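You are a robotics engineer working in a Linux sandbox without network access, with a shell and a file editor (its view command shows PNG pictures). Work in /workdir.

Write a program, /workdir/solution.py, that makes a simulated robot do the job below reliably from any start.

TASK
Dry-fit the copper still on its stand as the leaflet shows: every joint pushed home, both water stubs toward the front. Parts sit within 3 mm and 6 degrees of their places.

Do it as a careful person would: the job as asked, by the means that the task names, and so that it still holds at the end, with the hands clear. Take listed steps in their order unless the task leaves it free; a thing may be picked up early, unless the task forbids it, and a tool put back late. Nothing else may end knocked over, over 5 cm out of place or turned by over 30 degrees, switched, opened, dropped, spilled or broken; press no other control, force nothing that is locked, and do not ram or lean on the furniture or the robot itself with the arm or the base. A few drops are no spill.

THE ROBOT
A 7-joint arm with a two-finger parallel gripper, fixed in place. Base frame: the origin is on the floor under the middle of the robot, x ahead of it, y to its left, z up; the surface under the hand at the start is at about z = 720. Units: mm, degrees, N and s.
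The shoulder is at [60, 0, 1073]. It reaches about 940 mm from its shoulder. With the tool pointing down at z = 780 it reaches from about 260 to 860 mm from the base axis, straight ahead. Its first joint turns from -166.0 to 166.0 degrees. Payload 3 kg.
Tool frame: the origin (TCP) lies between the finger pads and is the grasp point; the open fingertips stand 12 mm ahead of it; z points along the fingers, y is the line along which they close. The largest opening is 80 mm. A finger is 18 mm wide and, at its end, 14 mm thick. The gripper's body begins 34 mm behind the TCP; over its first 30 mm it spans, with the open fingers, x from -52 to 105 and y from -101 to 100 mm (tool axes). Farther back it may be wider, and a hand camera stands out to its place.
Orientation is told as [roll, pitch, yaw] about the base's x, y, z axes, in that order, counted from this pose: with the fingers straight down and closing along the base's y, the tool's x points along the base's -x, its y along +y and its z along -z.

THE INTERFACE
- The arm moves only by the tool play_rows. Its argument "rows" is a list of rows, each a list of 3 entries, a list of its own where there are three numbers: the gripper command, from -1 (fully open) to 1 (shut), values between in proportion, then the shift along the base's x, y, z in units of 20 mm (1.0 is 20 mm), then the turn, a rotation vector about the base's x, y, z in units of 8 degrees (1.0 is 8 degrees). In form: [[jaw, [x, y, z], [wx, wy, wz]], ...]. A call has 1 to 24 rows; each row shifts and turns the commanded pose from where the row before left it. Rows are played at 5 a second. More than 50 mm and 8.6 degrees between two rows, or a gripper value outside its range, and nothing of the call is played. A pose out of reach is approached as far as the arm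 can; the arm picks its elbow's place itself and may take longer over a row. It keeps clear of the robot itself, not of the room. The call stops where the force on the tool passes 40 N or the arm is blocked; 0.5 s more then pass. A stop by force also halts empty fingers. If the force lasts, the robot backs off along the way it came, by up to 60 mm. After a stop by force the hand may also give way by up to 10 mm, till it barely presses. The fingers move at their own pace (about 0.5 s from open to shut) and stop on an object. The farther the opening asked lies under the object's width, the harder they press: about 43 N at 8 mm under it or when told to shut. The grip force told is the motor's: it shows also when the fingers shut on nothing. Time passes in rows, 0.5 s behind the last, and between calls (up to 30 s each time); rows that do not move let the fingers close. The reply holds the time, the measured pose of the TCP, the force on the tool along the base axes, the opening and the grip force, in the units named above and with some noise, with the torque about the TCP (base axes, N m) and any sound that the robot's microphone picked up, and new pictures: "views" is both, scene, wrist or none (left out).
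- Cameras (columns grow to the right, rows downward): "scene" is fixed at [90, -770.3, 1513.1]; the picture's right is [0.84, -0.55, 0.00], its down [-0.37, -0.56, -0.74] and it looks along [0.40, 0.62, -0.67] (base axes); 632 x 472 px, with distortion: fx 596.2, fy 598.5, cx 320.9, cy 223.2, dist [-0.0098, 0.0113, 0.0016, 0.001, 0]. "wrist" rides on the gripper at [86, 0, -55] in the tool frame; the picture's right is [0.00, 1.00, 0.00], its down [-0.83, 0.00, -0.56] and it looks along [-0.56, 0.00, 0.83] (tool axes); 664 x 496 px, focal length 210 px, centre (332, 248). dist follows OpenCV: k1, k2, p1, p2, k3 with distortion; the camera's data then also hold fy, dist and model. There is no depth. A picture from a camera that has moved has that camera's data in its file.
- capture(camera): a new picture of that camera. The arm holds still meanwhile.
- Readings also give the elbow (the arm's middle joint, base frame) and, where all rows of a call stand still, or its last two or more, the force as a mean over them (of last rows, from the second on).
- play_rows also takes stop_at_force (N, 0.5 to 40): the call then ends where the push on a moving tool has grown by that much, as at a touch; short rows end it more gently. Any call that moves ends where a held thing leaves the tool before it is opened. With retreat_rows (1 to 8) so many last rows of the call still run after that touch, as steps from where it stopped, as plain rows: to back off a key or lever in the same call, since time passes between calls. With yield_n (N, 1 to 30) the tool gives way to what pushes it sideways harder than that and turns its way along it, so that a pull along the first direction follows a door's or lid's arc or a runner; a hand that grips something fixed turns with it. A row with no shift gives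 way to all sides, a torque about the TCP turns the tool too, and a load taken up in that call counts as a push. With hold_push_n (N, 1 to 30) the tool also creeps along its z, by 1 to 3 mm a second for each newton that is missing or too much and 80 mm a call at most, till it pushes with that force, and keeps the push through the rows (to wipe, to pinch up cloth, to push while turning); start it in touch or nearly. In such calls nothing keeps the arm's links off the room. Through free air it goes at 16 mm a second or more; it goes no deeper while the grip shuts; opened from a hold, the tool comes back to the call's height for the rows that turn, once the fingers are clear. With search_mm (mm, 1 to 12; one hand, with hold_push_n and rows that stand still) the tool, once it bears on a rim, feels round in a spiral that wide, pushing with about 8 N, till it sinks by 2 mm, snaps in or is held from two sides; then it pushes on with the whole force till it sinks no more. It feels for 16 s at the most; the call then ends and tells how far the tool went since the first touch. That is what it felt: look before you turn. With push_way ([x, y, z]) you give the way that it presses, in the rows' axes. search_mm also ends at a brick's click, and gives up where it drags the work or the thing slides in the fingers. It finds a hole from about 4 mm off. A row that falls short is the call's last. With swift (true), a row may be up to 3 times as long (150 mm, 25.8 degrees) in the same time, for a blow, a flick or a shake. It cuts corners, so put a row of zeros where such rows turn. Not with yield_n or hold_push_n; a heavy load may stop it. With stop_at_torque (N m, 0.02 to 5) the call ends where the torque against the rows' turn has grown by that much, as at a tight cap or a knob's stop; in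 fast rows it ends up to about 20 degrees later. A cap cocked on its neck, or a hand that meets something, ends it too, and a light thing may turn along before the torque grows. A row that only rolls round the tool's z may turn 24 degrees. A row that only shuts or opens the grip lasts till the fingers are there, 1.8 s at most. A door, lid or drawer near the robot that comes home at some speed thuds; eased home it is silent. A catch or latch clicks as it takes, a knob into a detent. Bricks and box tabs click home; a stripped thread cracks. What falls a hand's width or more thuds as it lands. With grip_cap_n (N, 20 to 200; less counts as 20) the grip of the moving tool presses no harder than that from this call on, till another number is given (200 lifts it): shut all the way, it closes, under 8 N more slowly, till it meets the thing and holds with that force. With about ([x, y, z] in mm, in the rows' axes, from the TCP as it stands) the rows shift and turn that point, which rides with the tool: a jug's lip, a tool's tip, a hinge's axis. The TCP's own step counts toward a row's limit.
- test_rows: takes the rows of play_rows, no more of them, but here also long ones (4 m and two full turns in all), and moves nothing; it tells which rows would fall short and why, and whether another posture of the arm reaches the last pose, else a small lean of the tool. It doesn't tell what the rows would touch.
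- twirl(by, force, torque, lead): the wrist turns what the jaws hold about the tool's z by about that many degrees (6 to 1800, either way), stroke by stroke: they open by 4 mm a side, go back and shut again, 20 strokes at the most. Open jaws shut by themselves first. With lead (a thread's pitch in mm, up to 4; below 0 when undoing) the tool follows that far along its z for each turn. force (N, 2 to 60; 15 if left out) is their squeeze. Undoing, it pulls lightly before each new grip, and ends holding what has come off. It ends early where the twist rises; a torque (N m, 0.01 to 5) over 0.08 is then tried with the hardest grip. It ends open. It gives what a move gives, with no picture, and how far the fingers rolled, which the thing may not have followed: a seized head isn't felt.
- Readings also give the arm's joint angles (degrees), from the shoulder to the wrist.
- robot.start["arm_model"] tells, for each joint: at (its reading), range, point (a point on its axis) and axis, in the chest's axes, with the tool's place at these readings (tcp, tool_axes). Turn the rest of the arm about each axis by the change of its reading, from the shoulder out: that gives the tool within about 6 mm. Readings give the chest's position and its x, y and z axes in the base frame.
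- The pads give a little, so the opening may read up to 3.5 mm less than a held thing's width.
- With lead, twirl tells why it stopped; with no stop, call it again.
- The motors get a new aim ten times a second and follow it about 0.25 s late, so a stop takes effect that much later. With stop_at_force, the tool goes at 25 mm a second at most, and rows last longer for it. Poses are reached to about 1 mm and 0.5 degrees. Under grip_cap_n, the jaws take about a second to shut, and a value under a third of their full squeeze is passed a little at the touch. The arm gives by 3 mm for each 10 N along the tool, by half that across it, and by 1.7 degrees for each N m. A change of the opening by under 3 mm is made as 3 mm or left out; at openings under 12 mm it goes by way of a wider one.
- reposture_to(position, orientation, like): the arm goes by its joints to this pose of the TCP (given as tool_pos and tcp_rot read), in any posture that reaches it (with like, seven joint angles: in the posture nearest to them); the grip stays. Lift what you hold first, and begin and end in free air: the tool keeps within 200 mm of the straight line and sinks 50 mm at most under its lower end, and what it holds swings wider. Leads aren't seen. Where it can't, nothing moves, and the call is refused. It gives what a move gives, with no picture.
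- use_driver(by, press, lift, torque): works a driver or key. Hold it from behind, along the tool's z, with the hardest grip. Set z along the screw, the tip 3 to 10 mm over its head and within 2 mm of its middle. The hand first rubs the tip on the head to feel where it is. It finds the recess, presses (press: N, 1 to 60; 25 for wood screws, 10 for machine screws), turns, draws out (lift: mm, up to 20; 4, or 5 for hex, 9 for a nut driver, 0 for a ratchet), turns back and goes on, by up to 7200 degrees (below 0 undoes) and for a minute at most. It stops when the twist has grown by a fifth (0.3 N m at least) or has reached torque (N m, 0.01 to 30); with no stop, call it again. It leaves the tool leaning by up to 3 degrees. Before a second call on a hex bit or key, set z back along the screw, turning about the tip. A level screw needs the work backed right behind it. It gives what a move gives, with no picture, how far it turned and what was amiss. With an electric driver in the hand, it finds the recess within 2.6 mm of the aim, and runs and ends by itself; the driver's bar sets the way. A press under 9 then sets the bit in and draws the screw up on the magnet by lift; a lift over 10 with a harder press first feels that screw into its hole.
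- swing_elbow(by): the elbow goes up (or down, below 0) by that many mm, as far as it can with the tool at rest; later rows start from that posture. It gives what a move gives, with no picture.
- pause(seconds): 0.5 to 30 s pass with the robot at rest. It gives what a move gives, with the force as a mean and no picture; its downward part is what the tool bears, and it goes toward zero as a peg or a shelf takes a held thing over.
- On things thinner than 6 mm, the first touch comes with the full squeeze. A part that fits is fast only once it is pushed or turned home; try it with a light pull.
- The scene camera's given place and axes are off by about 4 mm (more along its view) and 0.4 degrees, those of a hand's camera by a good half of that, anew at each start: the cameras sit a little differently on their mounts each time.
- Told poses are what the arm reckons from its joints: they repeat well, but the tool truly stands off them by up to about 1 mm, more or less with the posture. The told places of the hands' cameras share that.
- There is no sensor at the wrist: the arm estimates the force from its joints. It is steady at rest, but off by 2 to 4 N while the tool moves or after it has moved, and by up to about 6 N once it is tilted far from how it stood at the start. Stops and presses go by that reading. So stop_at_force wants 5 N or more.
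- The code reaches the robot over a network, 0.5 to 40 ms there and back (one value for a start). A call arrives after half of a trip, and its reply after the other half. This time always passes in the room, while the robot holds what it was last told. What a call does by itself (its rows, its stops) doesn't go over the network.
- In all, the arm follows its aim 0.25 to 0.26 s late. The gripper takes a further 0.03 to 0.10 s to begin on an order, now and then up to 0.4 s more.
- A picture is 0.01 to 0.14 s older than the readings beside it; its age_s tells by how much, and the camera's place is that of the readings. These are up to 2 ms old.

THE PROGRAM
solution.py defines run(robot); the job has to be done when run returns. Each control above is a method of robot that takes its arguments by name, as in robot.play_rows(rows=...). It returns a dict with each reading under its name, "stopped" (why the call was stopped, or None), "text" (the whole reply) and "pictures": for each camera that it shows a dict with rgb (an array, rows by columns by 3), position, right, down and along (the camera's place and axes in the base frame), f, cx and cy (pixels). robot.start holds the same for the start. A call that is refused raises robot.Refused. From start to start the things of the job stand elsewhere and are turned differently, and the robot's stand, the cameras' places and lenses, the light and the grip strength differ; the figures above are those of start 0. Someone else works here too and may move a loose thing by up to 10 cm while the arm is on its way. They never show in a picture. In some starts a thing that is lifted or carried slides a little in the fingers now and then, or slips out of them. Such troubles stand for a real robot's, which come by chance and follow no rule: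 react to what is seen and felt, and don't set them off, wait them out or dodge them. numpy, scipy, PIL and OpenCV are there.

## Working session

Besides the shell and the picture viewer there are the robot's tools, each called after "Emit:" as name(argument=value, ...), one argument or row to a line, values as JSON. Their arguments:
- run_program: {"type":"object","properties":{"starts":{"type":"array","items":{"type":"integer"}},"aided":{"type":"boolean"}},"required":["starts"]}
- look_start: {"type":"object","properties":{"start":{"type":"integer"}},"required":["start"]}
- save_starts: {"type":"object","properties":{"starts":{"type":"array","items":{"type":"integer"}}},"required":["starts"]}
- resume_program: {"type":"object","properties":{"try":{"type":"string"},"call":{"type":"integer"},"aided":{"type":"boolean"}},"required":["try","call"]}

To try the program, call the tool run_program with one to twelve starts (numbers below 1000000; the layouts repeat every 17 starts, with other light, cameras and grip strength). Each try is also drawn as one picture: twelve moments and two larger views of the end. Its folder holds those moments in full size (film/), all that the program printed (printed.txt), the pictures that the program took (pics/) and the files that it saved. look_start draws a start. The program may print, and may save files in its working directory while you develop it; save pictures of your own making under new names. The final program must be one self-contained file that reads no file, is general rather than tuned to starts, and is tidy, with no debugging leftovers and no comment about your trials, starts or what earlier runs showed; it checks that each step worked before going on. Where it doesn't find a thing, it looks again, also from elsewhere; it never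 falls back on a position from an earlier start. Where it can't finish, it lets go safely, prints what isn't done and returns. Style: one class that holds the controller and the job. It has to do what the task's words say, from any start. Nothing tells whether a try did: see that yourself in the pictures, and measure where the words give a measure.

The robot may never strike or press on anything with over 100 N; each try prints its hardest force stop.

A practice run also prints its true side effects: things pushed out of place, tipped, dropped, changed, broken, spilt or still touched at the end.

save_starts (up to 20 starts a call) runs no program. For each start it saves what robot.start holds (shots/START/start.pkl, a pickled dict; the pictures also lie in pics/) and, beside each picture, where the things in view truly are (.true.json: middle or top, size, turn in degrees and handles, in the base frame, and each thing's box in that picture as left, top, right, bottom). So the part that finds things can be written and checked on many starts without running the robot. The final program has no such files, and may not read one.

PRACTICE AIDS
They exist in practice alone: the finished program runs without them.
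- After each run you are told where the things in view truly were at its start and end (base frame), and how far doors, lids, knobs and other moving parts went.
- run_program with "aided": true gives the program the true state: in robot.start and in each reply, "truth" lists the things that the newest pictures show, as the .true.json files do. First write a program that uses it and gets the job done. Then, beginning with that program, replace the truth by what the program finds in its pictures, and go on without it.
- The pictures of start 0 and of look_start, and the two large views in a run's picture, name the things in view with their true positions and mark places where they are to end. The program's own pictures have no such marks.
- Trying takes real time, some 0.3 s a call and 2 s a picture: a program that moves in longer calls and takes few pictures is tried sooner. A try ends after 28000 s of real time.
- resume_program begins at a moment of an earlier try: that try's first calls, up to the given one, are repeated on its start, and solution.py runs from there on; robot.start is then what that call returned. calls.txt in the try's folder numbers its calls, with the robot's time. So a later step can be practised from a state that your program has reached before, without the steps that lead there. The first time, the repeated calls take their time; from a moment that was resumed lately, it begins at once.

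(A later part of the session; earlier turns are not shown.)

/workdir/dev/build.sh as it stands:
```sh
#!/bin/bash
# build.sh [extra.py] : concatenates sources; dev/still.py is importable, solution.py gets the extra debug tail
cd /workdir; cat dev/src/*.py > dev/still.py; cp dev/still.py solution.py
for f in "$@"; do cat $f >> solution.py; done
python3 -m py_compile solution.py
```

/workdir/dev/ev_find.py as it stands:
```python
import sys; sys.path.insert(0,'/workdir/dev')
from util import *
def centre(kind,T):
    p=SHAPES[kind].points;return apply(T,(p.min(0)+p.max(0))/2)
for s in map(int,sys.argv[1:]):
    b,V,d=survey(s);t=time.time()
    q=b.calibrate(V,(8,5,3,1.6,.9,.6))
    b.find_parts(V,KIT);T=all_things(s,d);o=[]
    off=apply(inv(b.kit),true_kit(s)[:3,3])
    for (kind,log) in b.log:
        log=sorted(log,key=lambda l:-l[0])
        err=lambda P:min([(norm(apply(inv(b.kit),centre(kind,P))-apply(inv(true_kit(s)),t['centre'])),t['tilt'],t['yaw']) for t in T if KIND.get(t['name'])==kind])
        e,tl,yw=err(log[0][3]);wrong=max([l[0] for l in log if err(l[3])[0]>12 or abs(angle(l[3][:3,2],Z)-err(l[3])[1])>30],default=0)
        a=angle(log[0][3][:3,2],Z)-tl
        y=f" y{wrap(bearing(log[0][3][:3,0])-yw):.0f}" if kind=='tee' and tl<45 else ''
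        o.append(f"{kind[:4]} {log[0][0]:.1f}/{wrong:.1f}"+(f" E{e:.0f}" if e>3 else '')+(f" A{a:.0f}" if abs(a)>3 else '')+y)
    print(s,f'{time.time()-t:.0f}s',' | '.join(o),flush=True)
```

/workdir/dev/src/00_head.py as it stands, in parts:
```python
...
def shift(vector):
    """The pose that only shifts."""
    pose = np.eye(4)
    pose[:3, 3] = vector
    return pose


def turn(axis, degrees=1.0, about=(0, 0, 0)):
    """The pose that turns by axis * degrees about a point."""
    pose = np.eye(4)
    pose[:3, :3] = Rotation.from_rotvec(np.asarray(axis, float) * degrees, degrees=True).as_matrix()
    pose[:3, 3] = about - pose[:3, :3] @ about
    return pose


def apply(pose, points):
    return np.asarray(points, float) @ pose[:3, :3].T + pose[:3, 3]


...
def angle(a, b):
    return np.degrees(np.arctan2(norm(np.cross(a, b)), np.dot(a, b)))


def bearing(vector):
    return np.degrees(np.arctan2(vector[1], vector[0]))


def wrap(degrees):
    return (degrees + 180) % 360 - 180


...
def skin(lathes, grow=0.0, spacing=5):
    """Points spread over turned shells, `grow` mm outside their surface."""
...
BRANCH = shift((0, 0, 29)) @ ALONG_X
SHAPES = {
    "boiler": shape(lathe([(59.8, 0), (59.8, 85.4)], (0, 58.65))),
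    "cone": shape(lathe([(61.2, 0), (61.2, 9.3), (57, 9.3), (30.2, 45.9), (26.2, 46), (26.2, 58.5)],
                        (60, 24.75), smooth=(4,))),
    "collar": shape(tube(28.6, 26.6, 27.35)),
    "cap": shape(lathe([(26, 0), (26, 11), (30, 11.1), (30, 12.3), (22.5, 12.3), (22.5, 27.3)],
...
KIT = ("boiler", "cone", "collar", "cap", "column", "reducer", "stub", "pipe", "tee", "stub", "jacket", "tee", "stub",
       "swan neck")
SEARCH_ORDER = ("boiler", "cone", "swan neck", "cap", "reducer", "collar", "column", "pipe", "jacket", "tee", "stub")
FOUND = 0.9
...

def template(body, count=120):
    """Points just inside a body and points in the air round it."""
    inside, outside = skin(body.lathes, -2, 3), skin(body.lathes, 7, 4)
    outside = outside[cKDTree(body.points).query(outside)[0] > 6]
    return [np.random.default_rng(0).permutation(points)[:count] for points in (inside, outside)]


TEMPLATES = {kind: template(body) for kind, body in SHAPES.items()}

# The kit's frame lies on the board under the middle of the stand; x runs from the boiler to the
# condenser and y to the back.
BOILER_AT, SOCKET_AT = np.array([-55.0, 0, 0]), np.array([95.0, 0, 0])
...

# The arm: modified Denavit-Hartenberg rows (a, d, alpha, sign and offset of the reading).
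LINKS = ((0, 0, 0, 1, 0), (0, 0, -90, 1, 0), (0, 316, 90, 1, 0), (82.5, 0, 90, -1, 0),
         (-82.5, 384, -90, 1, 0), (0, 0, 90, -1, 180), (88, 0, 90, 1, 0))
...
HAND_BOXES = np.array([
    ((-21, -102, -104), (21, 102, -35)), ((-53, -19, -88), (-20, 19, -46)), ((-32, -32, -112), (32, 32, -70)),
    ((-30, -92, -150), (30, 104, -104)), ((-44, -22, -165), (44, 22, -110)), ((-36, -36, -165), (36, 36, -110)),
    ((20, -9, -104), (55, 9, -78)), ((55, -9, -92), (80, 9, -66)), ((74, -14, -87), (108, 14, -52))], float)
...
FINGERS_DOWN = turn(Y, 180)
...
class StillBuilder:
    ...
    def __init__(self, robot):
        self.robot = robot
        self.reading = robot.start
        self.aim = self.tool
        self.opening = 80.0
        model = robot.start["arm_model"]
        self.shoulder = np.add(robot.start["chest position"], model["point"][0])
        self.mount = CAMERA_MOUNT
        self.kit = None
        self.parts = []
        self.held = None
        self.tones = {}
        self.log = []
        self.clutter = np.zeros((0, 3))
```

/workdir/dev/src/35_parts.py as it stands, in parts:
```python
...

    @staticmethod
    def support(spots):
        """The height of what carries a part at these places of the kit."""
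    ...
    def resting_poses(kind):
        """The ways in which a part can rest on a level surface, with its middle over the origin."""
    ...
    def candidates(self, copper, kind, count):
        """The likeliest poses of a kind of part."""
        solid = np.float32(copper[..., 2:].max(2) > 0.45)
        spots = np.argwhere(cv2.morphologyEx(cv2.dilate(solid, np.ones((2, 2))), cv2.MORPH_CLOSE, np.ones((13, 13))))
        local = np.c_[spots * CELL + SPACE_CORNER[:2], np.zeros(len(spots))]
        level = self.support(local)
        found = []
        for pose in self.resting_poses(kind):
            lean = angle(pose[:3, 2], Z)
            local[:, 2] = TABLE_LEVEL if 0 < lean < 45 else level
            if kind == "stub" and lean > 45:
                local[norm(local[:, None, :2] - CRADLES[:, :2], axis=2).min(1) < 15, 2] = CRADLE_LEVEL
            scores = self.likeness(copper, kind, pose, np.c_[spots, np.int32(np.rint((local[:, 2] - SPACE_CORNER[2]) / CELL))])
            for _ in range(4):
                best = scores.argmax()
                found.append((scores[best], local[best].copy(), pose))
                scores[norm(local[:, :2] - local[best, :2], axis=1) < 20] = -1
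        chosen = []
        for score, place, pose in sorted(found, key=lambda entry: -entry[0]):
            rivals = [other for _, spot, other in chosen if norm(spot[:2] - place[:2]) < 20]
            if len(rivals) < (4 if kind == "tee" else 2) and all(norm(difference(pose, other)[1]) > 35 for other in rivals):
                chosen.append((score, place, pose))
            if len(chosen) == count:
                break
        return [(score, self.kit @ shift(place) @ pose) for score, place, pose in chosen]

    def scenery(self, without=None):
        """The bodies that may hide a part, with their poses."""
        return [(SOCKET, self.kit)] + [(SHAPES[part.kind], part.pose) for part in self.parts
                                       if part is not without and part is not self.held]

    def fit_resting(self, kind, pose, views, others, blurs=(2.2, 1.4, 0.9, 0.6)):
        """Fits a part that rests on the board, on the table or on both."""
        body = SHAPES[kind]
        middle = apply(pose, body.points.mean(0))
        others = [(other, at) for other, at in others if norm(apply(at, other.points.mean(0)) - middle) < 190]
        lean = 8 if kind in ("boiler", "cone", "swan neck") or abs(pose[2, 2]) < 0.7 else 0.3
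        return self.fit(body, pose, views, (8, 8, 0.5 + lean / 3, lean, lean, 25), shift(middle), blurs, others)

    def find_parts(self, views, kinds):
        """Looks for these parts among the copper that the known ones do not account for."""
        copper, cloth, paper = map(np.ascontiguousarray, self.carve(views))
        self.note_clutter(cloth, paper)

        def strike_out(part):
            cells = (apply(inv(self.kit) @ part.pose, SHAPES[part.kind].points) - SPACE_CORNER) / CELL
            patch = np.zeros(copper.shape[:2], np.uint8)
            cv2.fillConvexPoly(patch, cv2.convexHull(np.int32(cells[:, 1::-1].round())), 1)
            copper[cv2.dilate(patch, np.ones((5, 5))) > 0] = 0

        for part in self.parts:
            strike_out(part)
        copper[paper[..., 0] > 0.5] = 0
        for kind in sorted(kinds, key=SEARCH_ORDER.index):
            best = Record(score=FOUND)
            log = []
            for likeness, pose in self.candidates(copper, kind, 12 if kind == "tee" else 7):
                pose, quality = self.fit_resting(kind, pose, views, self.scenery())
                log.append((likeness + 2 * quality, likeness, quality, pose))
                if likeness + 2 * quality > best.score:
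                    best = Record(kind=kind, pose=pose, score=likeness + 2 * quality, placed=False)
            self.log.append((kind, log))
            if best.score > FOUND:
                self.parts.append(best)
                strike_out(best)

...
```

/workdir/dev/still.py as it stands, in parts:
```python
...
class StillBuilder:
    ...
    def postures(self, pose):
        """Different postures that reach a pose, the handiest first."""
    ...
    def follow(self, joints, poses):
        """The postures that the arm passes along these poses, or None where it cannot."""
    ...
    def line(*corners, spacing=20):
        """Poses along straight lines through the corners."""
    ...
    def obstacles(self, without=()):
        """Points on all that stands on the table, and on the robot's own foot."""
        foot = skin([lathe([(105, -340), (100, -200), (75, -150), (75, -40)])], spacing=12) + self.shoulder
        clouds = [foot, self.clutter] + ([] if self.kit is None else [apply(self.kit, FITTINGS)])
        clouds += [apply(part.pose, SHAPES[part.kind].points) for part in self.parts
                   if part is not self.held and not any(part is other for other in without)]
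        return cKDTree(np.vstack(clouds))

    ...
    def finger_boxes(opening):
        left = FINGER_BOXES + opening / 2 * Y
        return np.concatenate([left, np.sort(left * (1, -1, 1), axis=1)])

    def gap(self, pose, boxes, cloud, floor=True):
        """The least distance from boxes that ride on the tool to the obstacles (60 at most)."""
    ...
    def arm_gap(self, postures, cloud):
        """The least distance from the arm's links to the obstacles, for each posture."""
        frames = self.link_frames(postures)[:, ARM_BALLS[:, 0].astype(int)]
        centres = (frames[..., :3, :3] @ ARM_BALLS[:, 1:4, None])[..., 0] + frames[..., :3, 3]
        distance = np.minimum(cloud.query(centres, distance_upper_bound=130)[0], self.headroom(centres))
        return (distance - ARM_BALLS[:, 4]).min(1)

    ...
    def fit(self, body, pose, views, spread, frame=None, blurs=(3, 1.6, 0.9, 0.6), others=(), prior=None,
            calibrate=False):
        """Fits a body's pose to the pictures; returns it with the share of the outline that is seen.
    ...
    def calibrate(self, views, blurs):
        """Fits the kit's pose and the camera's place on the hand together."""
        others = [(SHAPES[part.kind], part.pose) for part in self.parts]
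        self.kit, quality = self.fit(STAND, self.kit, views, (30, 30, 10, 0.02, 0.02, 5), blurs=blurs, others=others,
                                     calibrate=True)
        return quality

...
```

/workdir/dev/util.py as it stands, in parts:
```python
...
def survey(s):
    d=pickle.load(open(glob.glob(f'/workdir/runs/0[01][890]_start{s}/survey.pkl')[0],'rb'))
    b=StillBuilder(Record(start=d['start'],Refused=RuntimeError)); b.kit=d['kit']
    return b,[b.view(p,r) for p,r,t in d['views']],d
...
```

```bash
cd /workdir; python3 - <<'E'
p='/workdir/dev/src/00_head.py';s=open(p).read()
old=s[s.index('SEARCH_ORDER ='):s.index('\n\ndef template')]
new='''SEARCH_ORDER = ("boiler", "cone", "swan neck", "cap", "reducer", "collar", "column", "pipe", "jacket", "stub", "tee")
FOUND, SURE = 1.15, 1.55

# How each part can rest, and the steps in which it is tried turned about the vertical.
UPRIGHT, LYING, UPSIDE_DOWN = np.eye(4), turn(X, 90), turn(X, 180)
RESTS = {
    "boiler": [(UPRIGHT, [0]), (turn(X, 9), range(0, 360, 45))],
    "cone": [(UPRIGHT, [0]), (turn(X, 9), range(0, 360, 45))],
    "collar": [(UPRIGHT, [0]), (LYING, range(0, 180, 15))],
    "cap": [(UPRIGHT, [0]), (UPSIDE_DOWN, [0])],
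    "column": [(UPRIGHT, [0]), (LYING, range(0, 180, 10))],
    "reducer": [(UPRIGHT, [0]), (LYING, range(0, 360, 15))],
    "stub": [(UPRIGHT, [0]), (LYING, range(0, 180, 15))],
    "pipe": [(UPRIGHT, [0]), (LYING, range(0, 180, 3))],
    "jacket": [(UPRIGHT, [0]), (LYING, range(0, 180, 6))],
    "tee": [(UPRIGHT, range(0, 360, 20)), (UPSIDE_DOWN, range(0, 360, 20))] + [
        (LYING @ turn(Z, roll), range(0, 360, 15)) for roll in (-10, 35, 70, 110, 145, 190)],
    "swan neck": [(UPRIGHT, range(0, 180, 5)), (turn(Y, 4.6), range(0, 360, 5)), (LYING, range(0, 360, 5))],
}
'''
s=s.replace(old,new)
open(p,'w').write(s)
p='/workdir/dev/src/35_parts.py';s=open(p).read()
old=s[s.index('    @staticmethod\n    def resting_poses'):s.index('    @staticmethod\n    def likeness')]
s=s.replace(old,'')
s=s.replace('''        for pose in self.resting_poses(kind):
            lean = angle(pose[:3, 2], Z)
''','''        for pose in [turn(Z, yaw) @ rest for rest, yaws in RESTS[kind] for yaw in yaws]:
            turned, lean = apply(pose, SHAPES[kind].points), angle(pose[:3, 2], Z)
            pose = shift(-np.r_[turned.mean(0)[:2], turned[:, 2].min()]) @ pose
''').replace("if 0 < lean < 45","if 1 < lean < 45")
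old=s[s.index('        lean = 8 if kind in'):s.index('    def find_parts')]
new='''        frame = shift(middle) @ turn(Z, bearing(pose[:3, 2]))
        if kind in ("boiler", "cone", "swan neck"):
            spread = (8, 8, 4, 8, 8, 25)
        else:
            spread = (8, 8, 0.7, 20 if abs(pose[2, 2]) < 0.7 else lean, lean, 25)
        return self.fit(body, pose, views, spread, frame, blurs, others)

    def fit_tee(self, pose, views, others, **options):
        """Fits a tee, trying its branch all round."""
        fits = [self.fit_resting("tee", pose @ turn(Z, roll), views, others, **options) for roll in range(0, 360, 45)]
        return max(fits, key=lambda fit: fit[1])

'''
s=s.replace(old,new).replace("blurs=(2.2, 1.4, 0.9, 0.6)):","blurs=(2.2, 1.4, 0.9, 0.6), lean=0.2):")
s=s.replace('''        copper[paper[..., 0] > 0.5] = 0
''','''        copper[paper[..., 0] > 0.5] = 0
''')
s=s.replace('''            for likeness, pose in self.candidates(copper, kind, 12 if kind == "tee" else 7):
                pose, quality''','''            for tried, (likeness, pose) in enumerate(self.candidates(copper, kind, 40)):
                if tried >= 6 and best.score > SURE + (tried < 14) * 0.2:
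                    break
                pose, quality''')
s=s.replace('''                self.parts.append(best)
''','''                if kind == "tee":
                    best.pose = self.fit_tee(best.pose, views, self.scenery())[0]
                    log.append((best.score+.001, 0, 0, best.pose))
                self.parts.append(best)
''')
open(p,'w').write(s)
E
dev/build.sh; export OMP_NUM_THREADS=1; (python3 dev/ev_find.py 0 1 2 3 4 5 6 7 8 > /tmp/o1 2>&1 &  python3 dev/ev_find.py 9 10 11 12 13 14 15 16 >/tmp/o2 2>&1; wait); cat /tmp/o1 /tmp/o2
```

```text
0 11s boil 1.7/0.8 | cone 2.1/0.9 | swan 1.9/1.4 | cap 2.0/1.6 | redu 2.0/1.1 | coll 2.0/0.7 | colu 2.0/0.7 | pipe 1.9/1.1 | jack 1.8/1.0 | stub 2.0/1.1 | stub 1.8/1.1 | stub 1.7/1.1 | tee 2.0/1.6 | tee 1.5/1.1 y0
1 13s boil 1.6/0.9 | cone 1.9/0.7 | swan 1.9/1.5 | cap 1.9/1.6 | redu 1.7/1.1 | coll 1.6/0.9 | colu 1.5/0.8 | pipe 1.7/1.1 | jack 1.7/0.9 | stub 1.8/0.6 | stub 1.6/1.0 | stub 1.4/1.0 | tee 1.7/1.4 | tee 1.5/1.0 y1
2 12s boil 1.7/1.0 | cone 2.1/0.8 | swan 1.8/1.6 | cap 2.0/1.6 | redu 2.0/1.1 | coll 1.8/0.7 | colu 1.9/0.6 | pipe 1.9/1.1 | jack 1.8/0.9 | stub 1.9/1.1 | stub 1.7/1.1 | stub 1.7/1.1 A-4 | tee 1.9/1.5 | tee 1.3/1.3 E14 y151
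3 9s boil 1.7/0.9 | cone 1.9/0.8 | swan 1.7/1.3 | cap 2.1/1.7 | redu 2.1/1.1 | coll 1.9/0.7 | colu 1.9/0.6 | pipe 2.0/1.2 | jack 2.0/0.9 | stub 2.2/0.8 | stub 1.9/0.9 | stub 1.9/1.4 | tee 2.0/1.7 | tee 1.7/1.3 y-1
4 8s boil 1.8/0.9 | cone 2.1/0.9 | swan 1.8/1.4 | cap 2.1/1.7 | redu 2.2/1.1 | coll 2.0/0.8 | colu 1.7/1.1 | pipe 2.0/1.2 | jack 2.0/1.0 | stub 2.0/1.3 | stub 1.8/1.3 | stub 1.8/1.3 | tee 2.1/1.7 y-0 | tee 2.0/1.7
5 8s boil 1.9/0.9 | cone 2.1/0.9 | swan 1.8/1.3 | cap 2.1/1.7 | redu 2.0/1.2 | coll 2.0/0.9 | colu 2.0/0.7 | pipe 2.0/1.2 | jack 2.0/1.0 | stub 2.1/1.0 | stub 1.9/1.1 | stub 1.8/1.1 | tee 2.1/1.7 | tee 1.8/1.0 y-0
6 14s boil 1.6/0.9 | cone 1.8/0.7 | swan 1.9/1.5 A3 | cap 1.8/1.5 | redu 1.6/1.1 | coll 1.6/0.7 | colu 1.4/0.9 | pipe 1.7/1.1 | jack 1.7/0.9 | stub 1.7/1.2 | stub 1.6/1.2 A-5 | stub 1.5/1.2 | tee 1.6/1.3 | tee 1.3/1.0
7 8s boil 1.7/0.9 | cone 2.1/0.9 | swan 1.8/1.5 | cap 2.1/1.7 | redu 2.1/1.1 | coll 2.0/0.7 | colu 1.8/1.1 | pipe 2.1/1.1 | jack 2.0/1.0 | stub 2.0/1.1 | stub 1.9/1.1 | stub 1.9/1.1 | tee 2.0/1.6 | tee 2.0/1.4 y0
8 8s boil 2.0/0.8 | cone 2.2/0.9 | swan 2.0/1.5 | cap 2.3/1.7 | redu 2.3/1.1 | coll 2.2/1.1 | colu 2.1/0.9 | pipe 2.2/1.3 | jack 2.2/1.0 | stub 2.3/1.1 | stub 2.1/1.2 | stub 2.1/1.2 | tee 2.2/1.8 | tee 1.8/1.4 y-0
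9 11s boil 1.7/0.8 | cone 2.0/0.8 | swan 1.9/1.4 | cap 2.0/1.6 | redu 2.0/1.1 | coll 1.9/0.7 | colu 1.9/0.8 | pipe 2.0/1.1 | jack 1.8/1.0 | stub 1.7/1.1 | stub 1.6/1.1 | stub 1.4/1.1 | tee 1.9/1.6 | tee 1.2/1.2 y-3
10 9s boil 1.9/0.9 | cone 2.2/0.5 | swan 1.8/1.5 | cap 2.1/1.7 | redu 2.2/1.1 | coll 2.0/0.7 | colu 1.8/0.8 | pipe 2.0/1.1 | jack 2.0/0.9 | stub 2.2/0.6 | stub 1.8/1.0 | stub 1.8/1.2 | tee 2.0/1.7 | tee 1.7/1.4 y1
11 8s boil 1.9/1.0 | cone 2.2/0.7 | swan 1.9/1.4 | cap 2.1/1.7 | redu 2.2/1.1 | coll 2.0/0.7 | colu 1.9/0.8 | pipe 2.0/1.2 | jack 2.0/1.1 | stub 2.2/1.3 | stub 1.9/1.3 | stub 1.9/1.3 | tee 2.1/1.7 | tee 2.1/1.4 y0
12 12s boil 1.6/0.8 | cone 1.9/0.8 | swan 1.5/1.1 | cap 1.9/1.6 | redu 1.7/1.0 | coll 1.8/1.0 | colu 1.4/0.8 | pipe 1.8/1.2 | jack 1.9/1.0 | stub 1.9/1.3 | stub 1.7/1.3 | stub 1.6/1.3 | tee 1.9/1.6 y1 | tee 1.8/1.5
13 8s boil 1.8/0.8 | cone 2.2/0.8 | swan 2.1/1.5 | cap 2.1/1.7 | redu 2.2/1.2 | coll 2.1/0.9 | colu 1.8/1.2 | pipe 2.2/1.2 | jack 2.2/1.0 | stub 2.3/1.1 | stub 2.0/1.2 | stub 1.9/1.2 | tee 2.2/1.4 | tee 1.9/1.2 y2
14 9s boil 1.8/1.0 | cone 2.0/0.7 | swan 1.9/1.3 | cap 2.2/1.7 | redu 2.2/1.0 | coll 2.0/0.8 | colu 1.7/1.1 A4 | pipe 2.1/1.2 | jack 2.1/1.0 | stub 2.3/1.0 | stub 2.1/1.0 | stub 2.0/1.1 | tee 2.2/1.7 | tee 1.6/1.2 y-1
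15 14s boil 1.6/0.8 | cone 1.9/0.6 | swan 1.8/1.3 | cap 1.9/1.6 | redu 1.7/1.0 | coll 1.7/0.7 | colu 1.7/0.7 | pipe 1.8/1.0 | jack 1.7/0.9 | stub 1.7/1.0 | stub 1.7/1.0 | stub 1.7/1.0 | tee 1.7/1.4 | tee 1.3/1.0 E6
16 9s boil 1.9/0.9 | cone 2.0/0.7 | swan 1.8/1.4 | cap 2.0/1.7 | redu 2.1/1.1 | coll 1.9/0.8 | colu 2.1/0.8 | pipe 2.0/1.1 | jack 1.9/1.0 | stub 2.1/0.6 | stub 1.8/0.8 | stub 1.7/1.2 | tee 2.0/1.6 | tee 1.9/1.4 y1
```

```bash
cd /workdir
python3 - <<'E'
p='/workdir/dev/src/35_parts.py';s=open(p).read()
s=s.replace("            log = []\n","            log = []  #D\n").replace("quality, pose))\n                if like","quality, pose))  #D\n                if like").replace("self.log.append((kind, log))","self.log.append((kind, log))  #D").replace("0, 0, best.pose))","0, 0, best.pose))  #D")
open(p,'w').write(s)
p='/workdir/dev/src/00_head.py';s=open(p).read()
s=s.replace("        self.log = []\n","        self.log = []  #D\n")
s=s.replace('''

def template(''','''REVERSIBLE = ("collar", "column", "stub", "pipe", "jacket")

# Where each part can be gripped, the best place first: a point of the part and the width there.
HOLDS = {
    "boiler": [((0, 59.2, 73), 1.2)], "cone": [((0, 0, 60), 52.4)], "collar": [((0, 0, 19), 57.2)],
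    "cap": [((0, 0, 26), 45)], "column": [((0, 0, 66), 41), ((0, 0, 55), 41)],
    "reducer": [((0, 0, 64), 18.1), ((0, 0, 22), 44.3)],
    "stub": [((0, 0, height), 15.8) for height in (38, 33, 30, 27, 24)],
    "pipe": [((0, 0, height), 15.7) for height in (130, 160, 100, 260)],
    "jacket": [((0, 0, height), 22) for height in (95, 75, 110)],
    "tee": [((0, 0, height), 24.6 if height < 40 else 17.9) for height in (30, 10, 20, 52)],
    "swan neck": [((x, 0, 27.1), 15.6) for x in (0, -25, 25)],
}


def template(''',1)
open(p,'w').write(s)
E
cat > dev/src/40_plan.py <<'E'

    # ---------------------------------------------------------------- planning grasps

    @staticmethod
    def rolled_up(pose):
        """A round part's pose, turned about its axis so that its x axis points as far up as it can."""
        return pose @ turn(Z, bearing(pose[2])) if abs(pose[2, 2]) < 0.7 else pose

    def holds(self, kind, axes):
        """The ways to hold a part whose axis points these ways in turn, the likeliest first."""
        holds = []
        tilts = (0,) if kind == "boiler" else (0, 15, 30, 45, 52, 60, 67, 75, 90, 105, 120, 135, 150, 165, 180)
        for (rank, (point, width)), tilt, side, short in product(enumerate(HOLDS[kind]), tilts, (-1, 1), (0, 4, 7)):
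            leans = [abs(angle(axis, Z) - tilt) for axis in axes]
            if max(leans) < 95 and (side < 0 or tilt % 180) and (not short or min(abs(axis[2]) for axis in axes) < 0.7):
                pose = shift(point) @ turn(Y, side * tilt) @ FINGERS_DOWN @ shift(-short * Z)
                cost = 0.25 * rank + short / 20 + sum((lean / 70) ** 2 for lean in leans)
                holds.append(Record(cost=cost, pose=pose, width=width, opening=min(80, width + 22)))
        return sorted(holds, key=lambda hold: hold.cost)

    def crowding(self, poses, opening, cloud):
        """A cost for how close the hand comes to things along these poses; infinite where it would touch."""
        hand = fingers = 60
        for pose in poses:
            hand = min(hand, self.gap(pose, HAND_BOXES, cloud))
            fingers = min(fingers, self.gap(pose, self.finger_boxes(opening), cloud))
            if hand < 5 or fingers < 1:
                return np.inf
        return 4 * max(0, 1 - hand / 30) ** 2 + 2 * max(0, 1 - fingers / 7) ** 2

    def clears_part(self, kind, grip, hold):
        """Whether the hand can come in and close on the part with its pads alone touching it."""
        own = PART_CLOUDS[kind]
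        return (self.gap(grip, HAND_BOXES, own, False) > 4 and self.gap(grip, self.finger_boxes(hold.width + 3), own, False) > 0
                and self.gap(grip @ shift(-20 * Z), self.finger_boxes(hold.opening), own, False) > 3)

    def stance(self, corners, cloud):
        """The best posture from which the arm follows straight lines through these poses, and its cost."""
        best, path = Record(cost=np.inf), self.line(*corners, spacing=30)
        if all(norm(pose[:3, 3] - 207 * pose[:3, 2] - self.shoulder) < 800 for pose in corners):
            for joints in self.postures(corners[0]):
                passed = self.follow(joints, path)
                room = -1 if passed is None else self.arm_gap(passed, cloud).min()
                if room > 10:
                    cost = 0.4 * max(map(self.awkwardness, passed)) + 3 * max(0, 1 - room / 45) ** 2
                    best = min(best, Record(cost=cost, joints=joints), key=lambda stance: stance.cost)
        return best

    def plan_pick(self, part, pose, hold, cloud):
        """The hand's way to a part and up with it, for each turn of the hold about the part's axis."""
        ways = {}
        for spin in self.spins(part.kind, pose):
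            grip = turn(Z, spin) @ hold.pose
            tool = pose @ grip
            corners = [tool @ shift(-HOVER * Z), tool, shift(LIFTS.get(part.kind, 35) * Z) @ tool]
            if tool[2, 2] < 0.1 and self.clears_part(part.kind, grip, hold):
                cost = self.crowding([tool] + self.line(*corners, spacing=30), hold.opening, cloud)
                ways[spin] = Record(cost=cost, corners=corners, grip=grip, stance=None)
        return ways

    def plan_place(self, seat, travel, hold, spins, cloud):
        """The hand's way in with a part and out without it, for each turn about the part's axis."""
        ways = {}
        for spin in spins:
            tool = seat.pose @ turn(Z, spin) @ hold.pose
            corners = [shift(seat.out * (travel + 12)) @ tool, tool, tool @ shift(-HOVER * Z)]
            if tool[2, 2] < 0.1:
                cost = self.crowding([tool] + self.line(*corners, spacing=30), hold.opening, cloud)
                ways[spin] = Record(cost=cost, corners=corners, stance=None)
        return ways

    @staticmethod
    def spins(kind, pose):
        start = bearing(pose[2]) if abs(pose[2, 2]) < 0.7 else 0
        return (0, 180) if kind == "swan neck" else tuple(round(start) + np.arange(0, 360, 15))

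    def plan(self, part, seat):
        """The cheapest way to take a part from where it is to a seat, or None."""
        cloud, best = self.obstacles(without=[part]), None
        poses = [part.pose]
        if part.kind in REVERSIBLE:
            poses.append(part.pose @ shift(SHAPES[part.kind].points[:, 2].max() * Z) @ UPSIDE_DOWN)
        trials = [(hold, self.rolled_up(pose) if part.kind in REVERSIBLE else pose) for pose in poses
                  if pose[2, 2] > -0.7 or len(poses) == 1 for hold in self.holds(part.kind, (pose[:3, 2], seat.pose[:3, 2]))]
        for hold, pose in sorted(trials, key=lambda trial: trial[0].cost):
            if best and hold.cost + 0.8 > best.cost:
                break
            spins = self.spins(part.kind, pose)
            places = self.plan_place(seat, seat.gates[0], hold, spins, cloud)
            if not any(np.isfinite(place.cost) for place in places.values()):
                continue
            picks = self.plan_pick(part, pose, hold, cloud)
            pairs = [(hold.cost + picks[a].cost + places[b].cost + seat.keyed * (a != b) * (2 + abs(wrap(a - b)) / 50), a, b)
                     for a, b in product(picks, places)]
            for cost, a, b in sorted(pairs):
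                if cost + 0.8 >= (best.cost if best else np.inf):
                    break
                for way in picks[a], places[b]:
                    if np.isfinite(cost):
                        way.stance = way.stance or self.stance(way.corners, cloud)
                        cost += way.stance.cost
                if cost < (best.cost if best else np.inf):
                    best = Record(cost=cost, pose=pose, hold=hold, pick=picks[a], place=places[b], spin=b - a)
        return best
E
python3 - <<'E'
p='/workdir/dev/src/00_head.py';s=open(p).read()
s=s.replace('''TEMPLATES = {kind: template(body) for kind, body in SHAPES.items()}
''','''TEMPLATES = {kind: template(body) for kind, body in SHAPES.items()}
PART_CLOUDS = {kind: cKDTree(skin(body.lathes, spacing=3)) for kind, body in SHAPES.items()}
HOVER, LIFTS = 50, {"pipe": 70, "jacket": 55}
''')
s=s.replace('''
# The arm: modified''','''
# The leaflet's steps: the part, the earlier step that carries it (None: the stand), its place on that,
# and how far above its seat it meets a rim.
TO_FRONT = turn(Z, -90)
STEPS = [Record(name=name, kind=kind, base=base, place=place, gates=gates) for name, kind, base, place, gates in (
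    ("boiler", "boiler", None, shift(BOILER_AT + 10 * Z), (12,)),
    ("vapour cone", "cone", 0, shift(77 * Z), (8.4,)),
    ("collar", "collar", 1, shift(46 * Z), (12.5,)),
    ("cap", "cap", 2, shift(15.6 * Z), (11,)),
    ("column tube", "column", 3, shift(12 * Z), (15.3,)),
    ("reducer", "reducer", 4, shift(52.3 * Z), (28,)),
    ("riser stub", "stub", 5, shift(55 * Z), (13,)),
    ("condenser pipe", "pipe", None, shift(SOCKET_AT + 40 * Z), (40.4,)),
    ("lower tee", "tee", 7, shift(98.1 * Z) @ UPSIDE_DOWN, (233.5,)),
    ("lower water stub", "stub", 8, BRANCH @ shift(13.7 * Z), (13,)),
    ("water jacket", "jacket", 7, shift(79.1 * Z), (194.8, 19)),
    ("upper tee", "tee", 7, shift(180.1 * Z), (93.8, 51, 19)),
    ("upper water stub", "stub", 11, BRANCH @ shift(13.7 * Z), (13,)),
    ("swan neck", "swan neck", 6, shift((75, 0, 33)), (13,)))]

# The arm: modified''')
open(p,'w').write(s)
E
dev/build.sh; cat > dev/ev_plan.py <<'E'
import sys; sys.path.insert(0,'/workdir/dev')
from util import *
import os
def found(s):
    f=f'/workdir/dev/cache/found{s}.pkl'
    b,V,d=survey(s)
    if not os.path.exists(f):
        os.makedirs('/workdir/dev/cache',exist_ok=True)
        b.calibrate(V,(8,5,3,1.6,.9,.6));b.find_parts(V,KIT)
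        pickle.dump((b.kit,b.parts,b.clutter),open(f,'wb'))
    b.kit,b.parts,b.clutter=pickle.load(open(f,'rb'));return b
if __name__=='__main__':
  for s in map(int,sys.argv[1:]):
    b=found(s);done=[];o=[];t0=time.time()
    for i,st in enumerate(STEPS):
        P=(b.kit if st.base is None else done[st.base])@st.place
        if st.kind=='tee': P=P@turn(Z,bearing(P[:3,:3].T@-b.kit[:3,1]))
        if st.kind=='swan neck': P=b.kit@shift((20,0,apply(inv(b.kit),P[:3,3])[2]))
        horizontal=abs(P[2,2])<.5
        if horizontal: P=b.rolled_up(P)
        seat=Record(pose=P,out=P[:3,2] if horizontal else Z,gates=st.gates,keyed=st.kind=='tee')
        cands=[p for p in b.parts if p.kind==st.kind and not p.placed]
        cands.sort(key=lambda p:abs((abs if st.kind=='stub' else float)(p.pose[2,2])-P[2,2])+.0001*apply(inv(b.kit),p.pose[:3,3])[0])
        part=cands[0];t=time.time();pl=b.plan(part,seat)
        if pl:
            g=pl.hold.pose;h=(g@shift((0,0,0)))[2,3];tilt=np.degrees(np.arctan2(-g[0,2],-g[2,2]))
            az=lambda T:bearing(b.kit[:3,:3].T@(-T[:3,2] if angle(T[:3,2],-Z)>20 else T[:3,0]))
            o.append(f"{st.name[:9]} {pl.cost:.1f} h{h:.0f} t{tilt:.0f} a{az(pl.pick.corners[1]):.0f}>{az(pl.place.corners[1]):.0f}"+(f" S{pl.spin}" if pl.spin and seat.keyed else '')+(f" {time.time()-t:.0f}s" if time.time()-t>5 else ''))
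            b.reading=dict(b.reading);b.reading['joint angles']=pl.place.stance.joints
        else: o.append(f"{st.name} NONE {time.time()-t:.0f}s")
        part.pose=P;part.placed=True;done.append(P)
    print(s,f'{time.time()-t0:.0f}s',' | '.join(o),flush=True)
E
export OMP_NUM_THREADS=1; (timeout 550 python3 dev/ev_plan.py 0 > /tmp/o1 2>&1 &  timeout 550 python3 dev/ev_plan.py 14 >/tmp/o2 2>&1; wait); cat /tmp/o1 /tmp/o2
```

```text
0 39s boiler 0.8 h73 t-0 a-165>-150 | vapour co 0.7 h60 t-0 a-135>-165 | collar 0.5 h19 t-0 a-60>180 | cap 0.5 h26 t-0 a-135>-135 | column tu 0.7 h66 t-0 a180>180 | reducer 0.8 h64 t-0 a-135>-165 | riser stu 0.7 h38 t-0 a-60>180 | condenser 1.0 h260 t-0 a-180>180 | lower tee NONE 8s | lower wat 1.1 h38 t90 a-90>-0 | water jac 3.6 h95 t75 a-90>-30 8s | upper tee 6.1 h52 t75 a-88>120 10s | upper wat 1.1 h39 t-75 a-98>-159 | swan neck NONE 0s
14 69s boiler 0.8 h73 t-0 a-90>-165 | vapour co 0.7 h60 t-0 a90>-165 | collar 0.8 h19 t-0 a30>180 | cap 0.3 h26 t-0 a-150>-135 | column tu 2.8 h66 t90 a-92>-15 32s | reducer 0.8 h64 t-0 a-166>-165 | riser stu 0.6 h38 t-0 a-105>180 | condenser 1.3 h260 t-0 a180>180 | lower tee NONE 9s | lower wat 1.1 h38 t90 a-90>-0 | water jac 3.7 h95 t75 a-90>-60 7s | upper tee NONE 11s | upper wat 1.0 h38 t90 a-91>-0 | swan neck 0.4 h27 t-0 a20>-0
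```

```bash
cd /workdir; cat > /tmp/x.py <<'E'
import sys; sys.path.insert(0,'/workdir/dev')
from ev_plan import *
b=found(0);done=[]
for i,st in enumerate(STEPS[:9]):
    P=(b.kit if st.base is None else done[st.base])@st.place
    if st.kind=='tee': P=P@turn(Z,bearing(P[:3,:3].T@-b.kit[:3,1]))
    cands=[p for p in b.parts if p.kind==st.kind and not p.placed]
    cands.sort(key=lambda p:abs((abs if st.kind=='stub' else float)(p.pose[2,2])-P[2,2]))
    part=cands[0]
    if i==8: break
    part.pose=P;part.placed=True;done.append(P)
seat=Record(pose=P,out=Z,gates=st.gates,keyed=True)
cloud=b.obstacles([part])
for hold in b.holds('tee',(part.pose[:3,2],P[:3,2])):
    g=hold.pose;tilt=np.degrees(np.arctan2(-g[0,2],-g[2,2]))
    if abs(tilt)>125: continue
    sp=b.spins('tee',part.pose)
    pl=b.plan_place(seat,seat.gates[0],hold,sp,cloud);pk=b.plan_pick(part,part.pose,hold,cloud)
    print(round(g[2,3]),round(tilt),'place',sum(np.isfinite(w.cost) for w in pl.values()),round(min([w.cost for w in pl.values()]+[99]),1),'pick',len(pk),sum(np.isfinite(w.cost) for w in pk.values()),round(min([w.cost for w in pk.values()]+[99]),1))
E
python3 /tmp/x.py
```

```text
30 -120 place 0 99 pick 6 0 99
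30 120 place 13 2.7 pick 6 0 99
10 -120 place 0 99 pick 16 3 1.5
10 120 place 15 2.7 pick 16 0 99
20 -120 place 0 99 pick 8 1 2.2
20 120 place 13 2.7 pick 8 0 99
52 -120 place 0 99 pick 0 0 99
52 120 place 11 2.7 pick 0 0 99
30 -105 place 11 1.1 pick 6 0 99
30 105 place 11 0.8 pick 6 0 99
10 -105 place 13 1.1 pick 18 0 99
10 105 place 13 0.4 pick 18 0 99
20 -105 place 13 1.1 pick 6 0 99
20 105 place 13 0.4 pick 6 0 99
52 -105 place 11 1.1 pick 13 0 99
52 105 place 0 99 pick 13 0 99
30 -90 place 11 0.3 pick 6 0 99
30 90 place 0 99 pick 6 0 99
10 -90 place 13 0.0 pick 18 0 99
10 90 place 13 1.8 pick 18 0 99
20 -90 place 11 0.0 pick 6 0 99
20 90 place 0 99 pick 6 0 99
52 -90 place 9 0.4 pick 24 0 99
52 90 place 0 99 pick 24 0 99
```

```bash
cd /workdir; cat >> /tmp/x.py <<'E'
print(apply(inv(b.kit),part.pose[:3,3]))
for t in (-105,-110,-115):
  for h in (10,6):
    g=shift((0,0,h))@turn(Y,t)@FINGERS_DOWN
    print(t,h,[(round(bearing(b.kit[:3,:3].T@-(part.pose@turn(Z,s)@g)[:3,2])),round(b.gap(part.pose@turn(Z,s)@g,HAND_BOXES,cloud))) for s in range(0,360,15)])
E
python3 /tmp/x.py | tail -7
```

```text
[210.3   -9.98  58.25]
-105 10 [(-180, -23), (165, -23), (150, -19), (135, -20), (120, -21), (105, -7), (90, -4), (75, -4), (60, -6), (45, -13), (30, -6), (15, -4), (0, -4), (-15, -4), (-30, 8), (-45, 2), (-60, -11), (-75, -10), (-90, -1), (-105, 2), (-120, -11), (-135, -21), (-150, -20), (-165, -23)]
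-105 6 [(-180, -23), (165, -23), (150, -18), (135, -20), (120, -21), (105, -7), (90, 0), (75, -1), (60, -3), (45, -9), (30, -3), (15, -1), (0, -2), (-15, -4), (-30, 9), (-45, 2), (-60, -7), (-75, -7), (-90, 3), (-105, 2), (-120, -11), (-135, -21), (-150, -19), (-165, -22)]
-110 10 [(-180, -25), (165, -23), (150, -20), (135, -21), (120, -21), (105, -7), (90, 0), (75, 0), (60, -3), (45, -4), (30, 1), (15, 0), (0, -2), (-15, -3), (-30, 9), (-45, 2), (-60, -5), (-75, -5), (-90, 3), (-105, 0), (-120, -11), (-135, -21), (-150, -19), (-165, -21)]
-110 6 [(-180, -24), (165, -23), (150, -19), (135, -21), (120, -20), (105, -7), (90, 4), (75, 4), (60, -3), (45, -1), (30, 0), (15, 1), (0, -1), (-15, 0), (-30, 9), (-45, 4), (-60, -1), (-75, -2), (-90, 4), (-105, 0), (-120, -11), (-135, -21), (-150, -18), (-165, -22)]
-115 10 [(-180, -27), (165, -23), (150, -22), (135, -19), (120, -21), (105, -7), (90, 5), (75, 6), (60, -2), (45, 5), (30, 2), (15, 2), (0, 1), (-15, 0), (-30, 9), (-45, 4), (-60, 0), (-75, 0), (-90, 4), (-105, 0), (-120, -11), (-135, -20), (-150, -16), (-165, -23)]
-115 6 [(-180, -27), (165, -24), (150, -22), (135, -16), (120, -20), (105, -7), (90, 6), (75, 10), (60, -1), (45, 8), (30, 2), (15, 3), (0, 2), (-15, 4), (-30, 10), (-45, 6), (-60, 3), (-75, 3), (-90, 6), (-105, 0), (-120, -11), (-135, -20), (-150, -15), (-165, -23)]
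```

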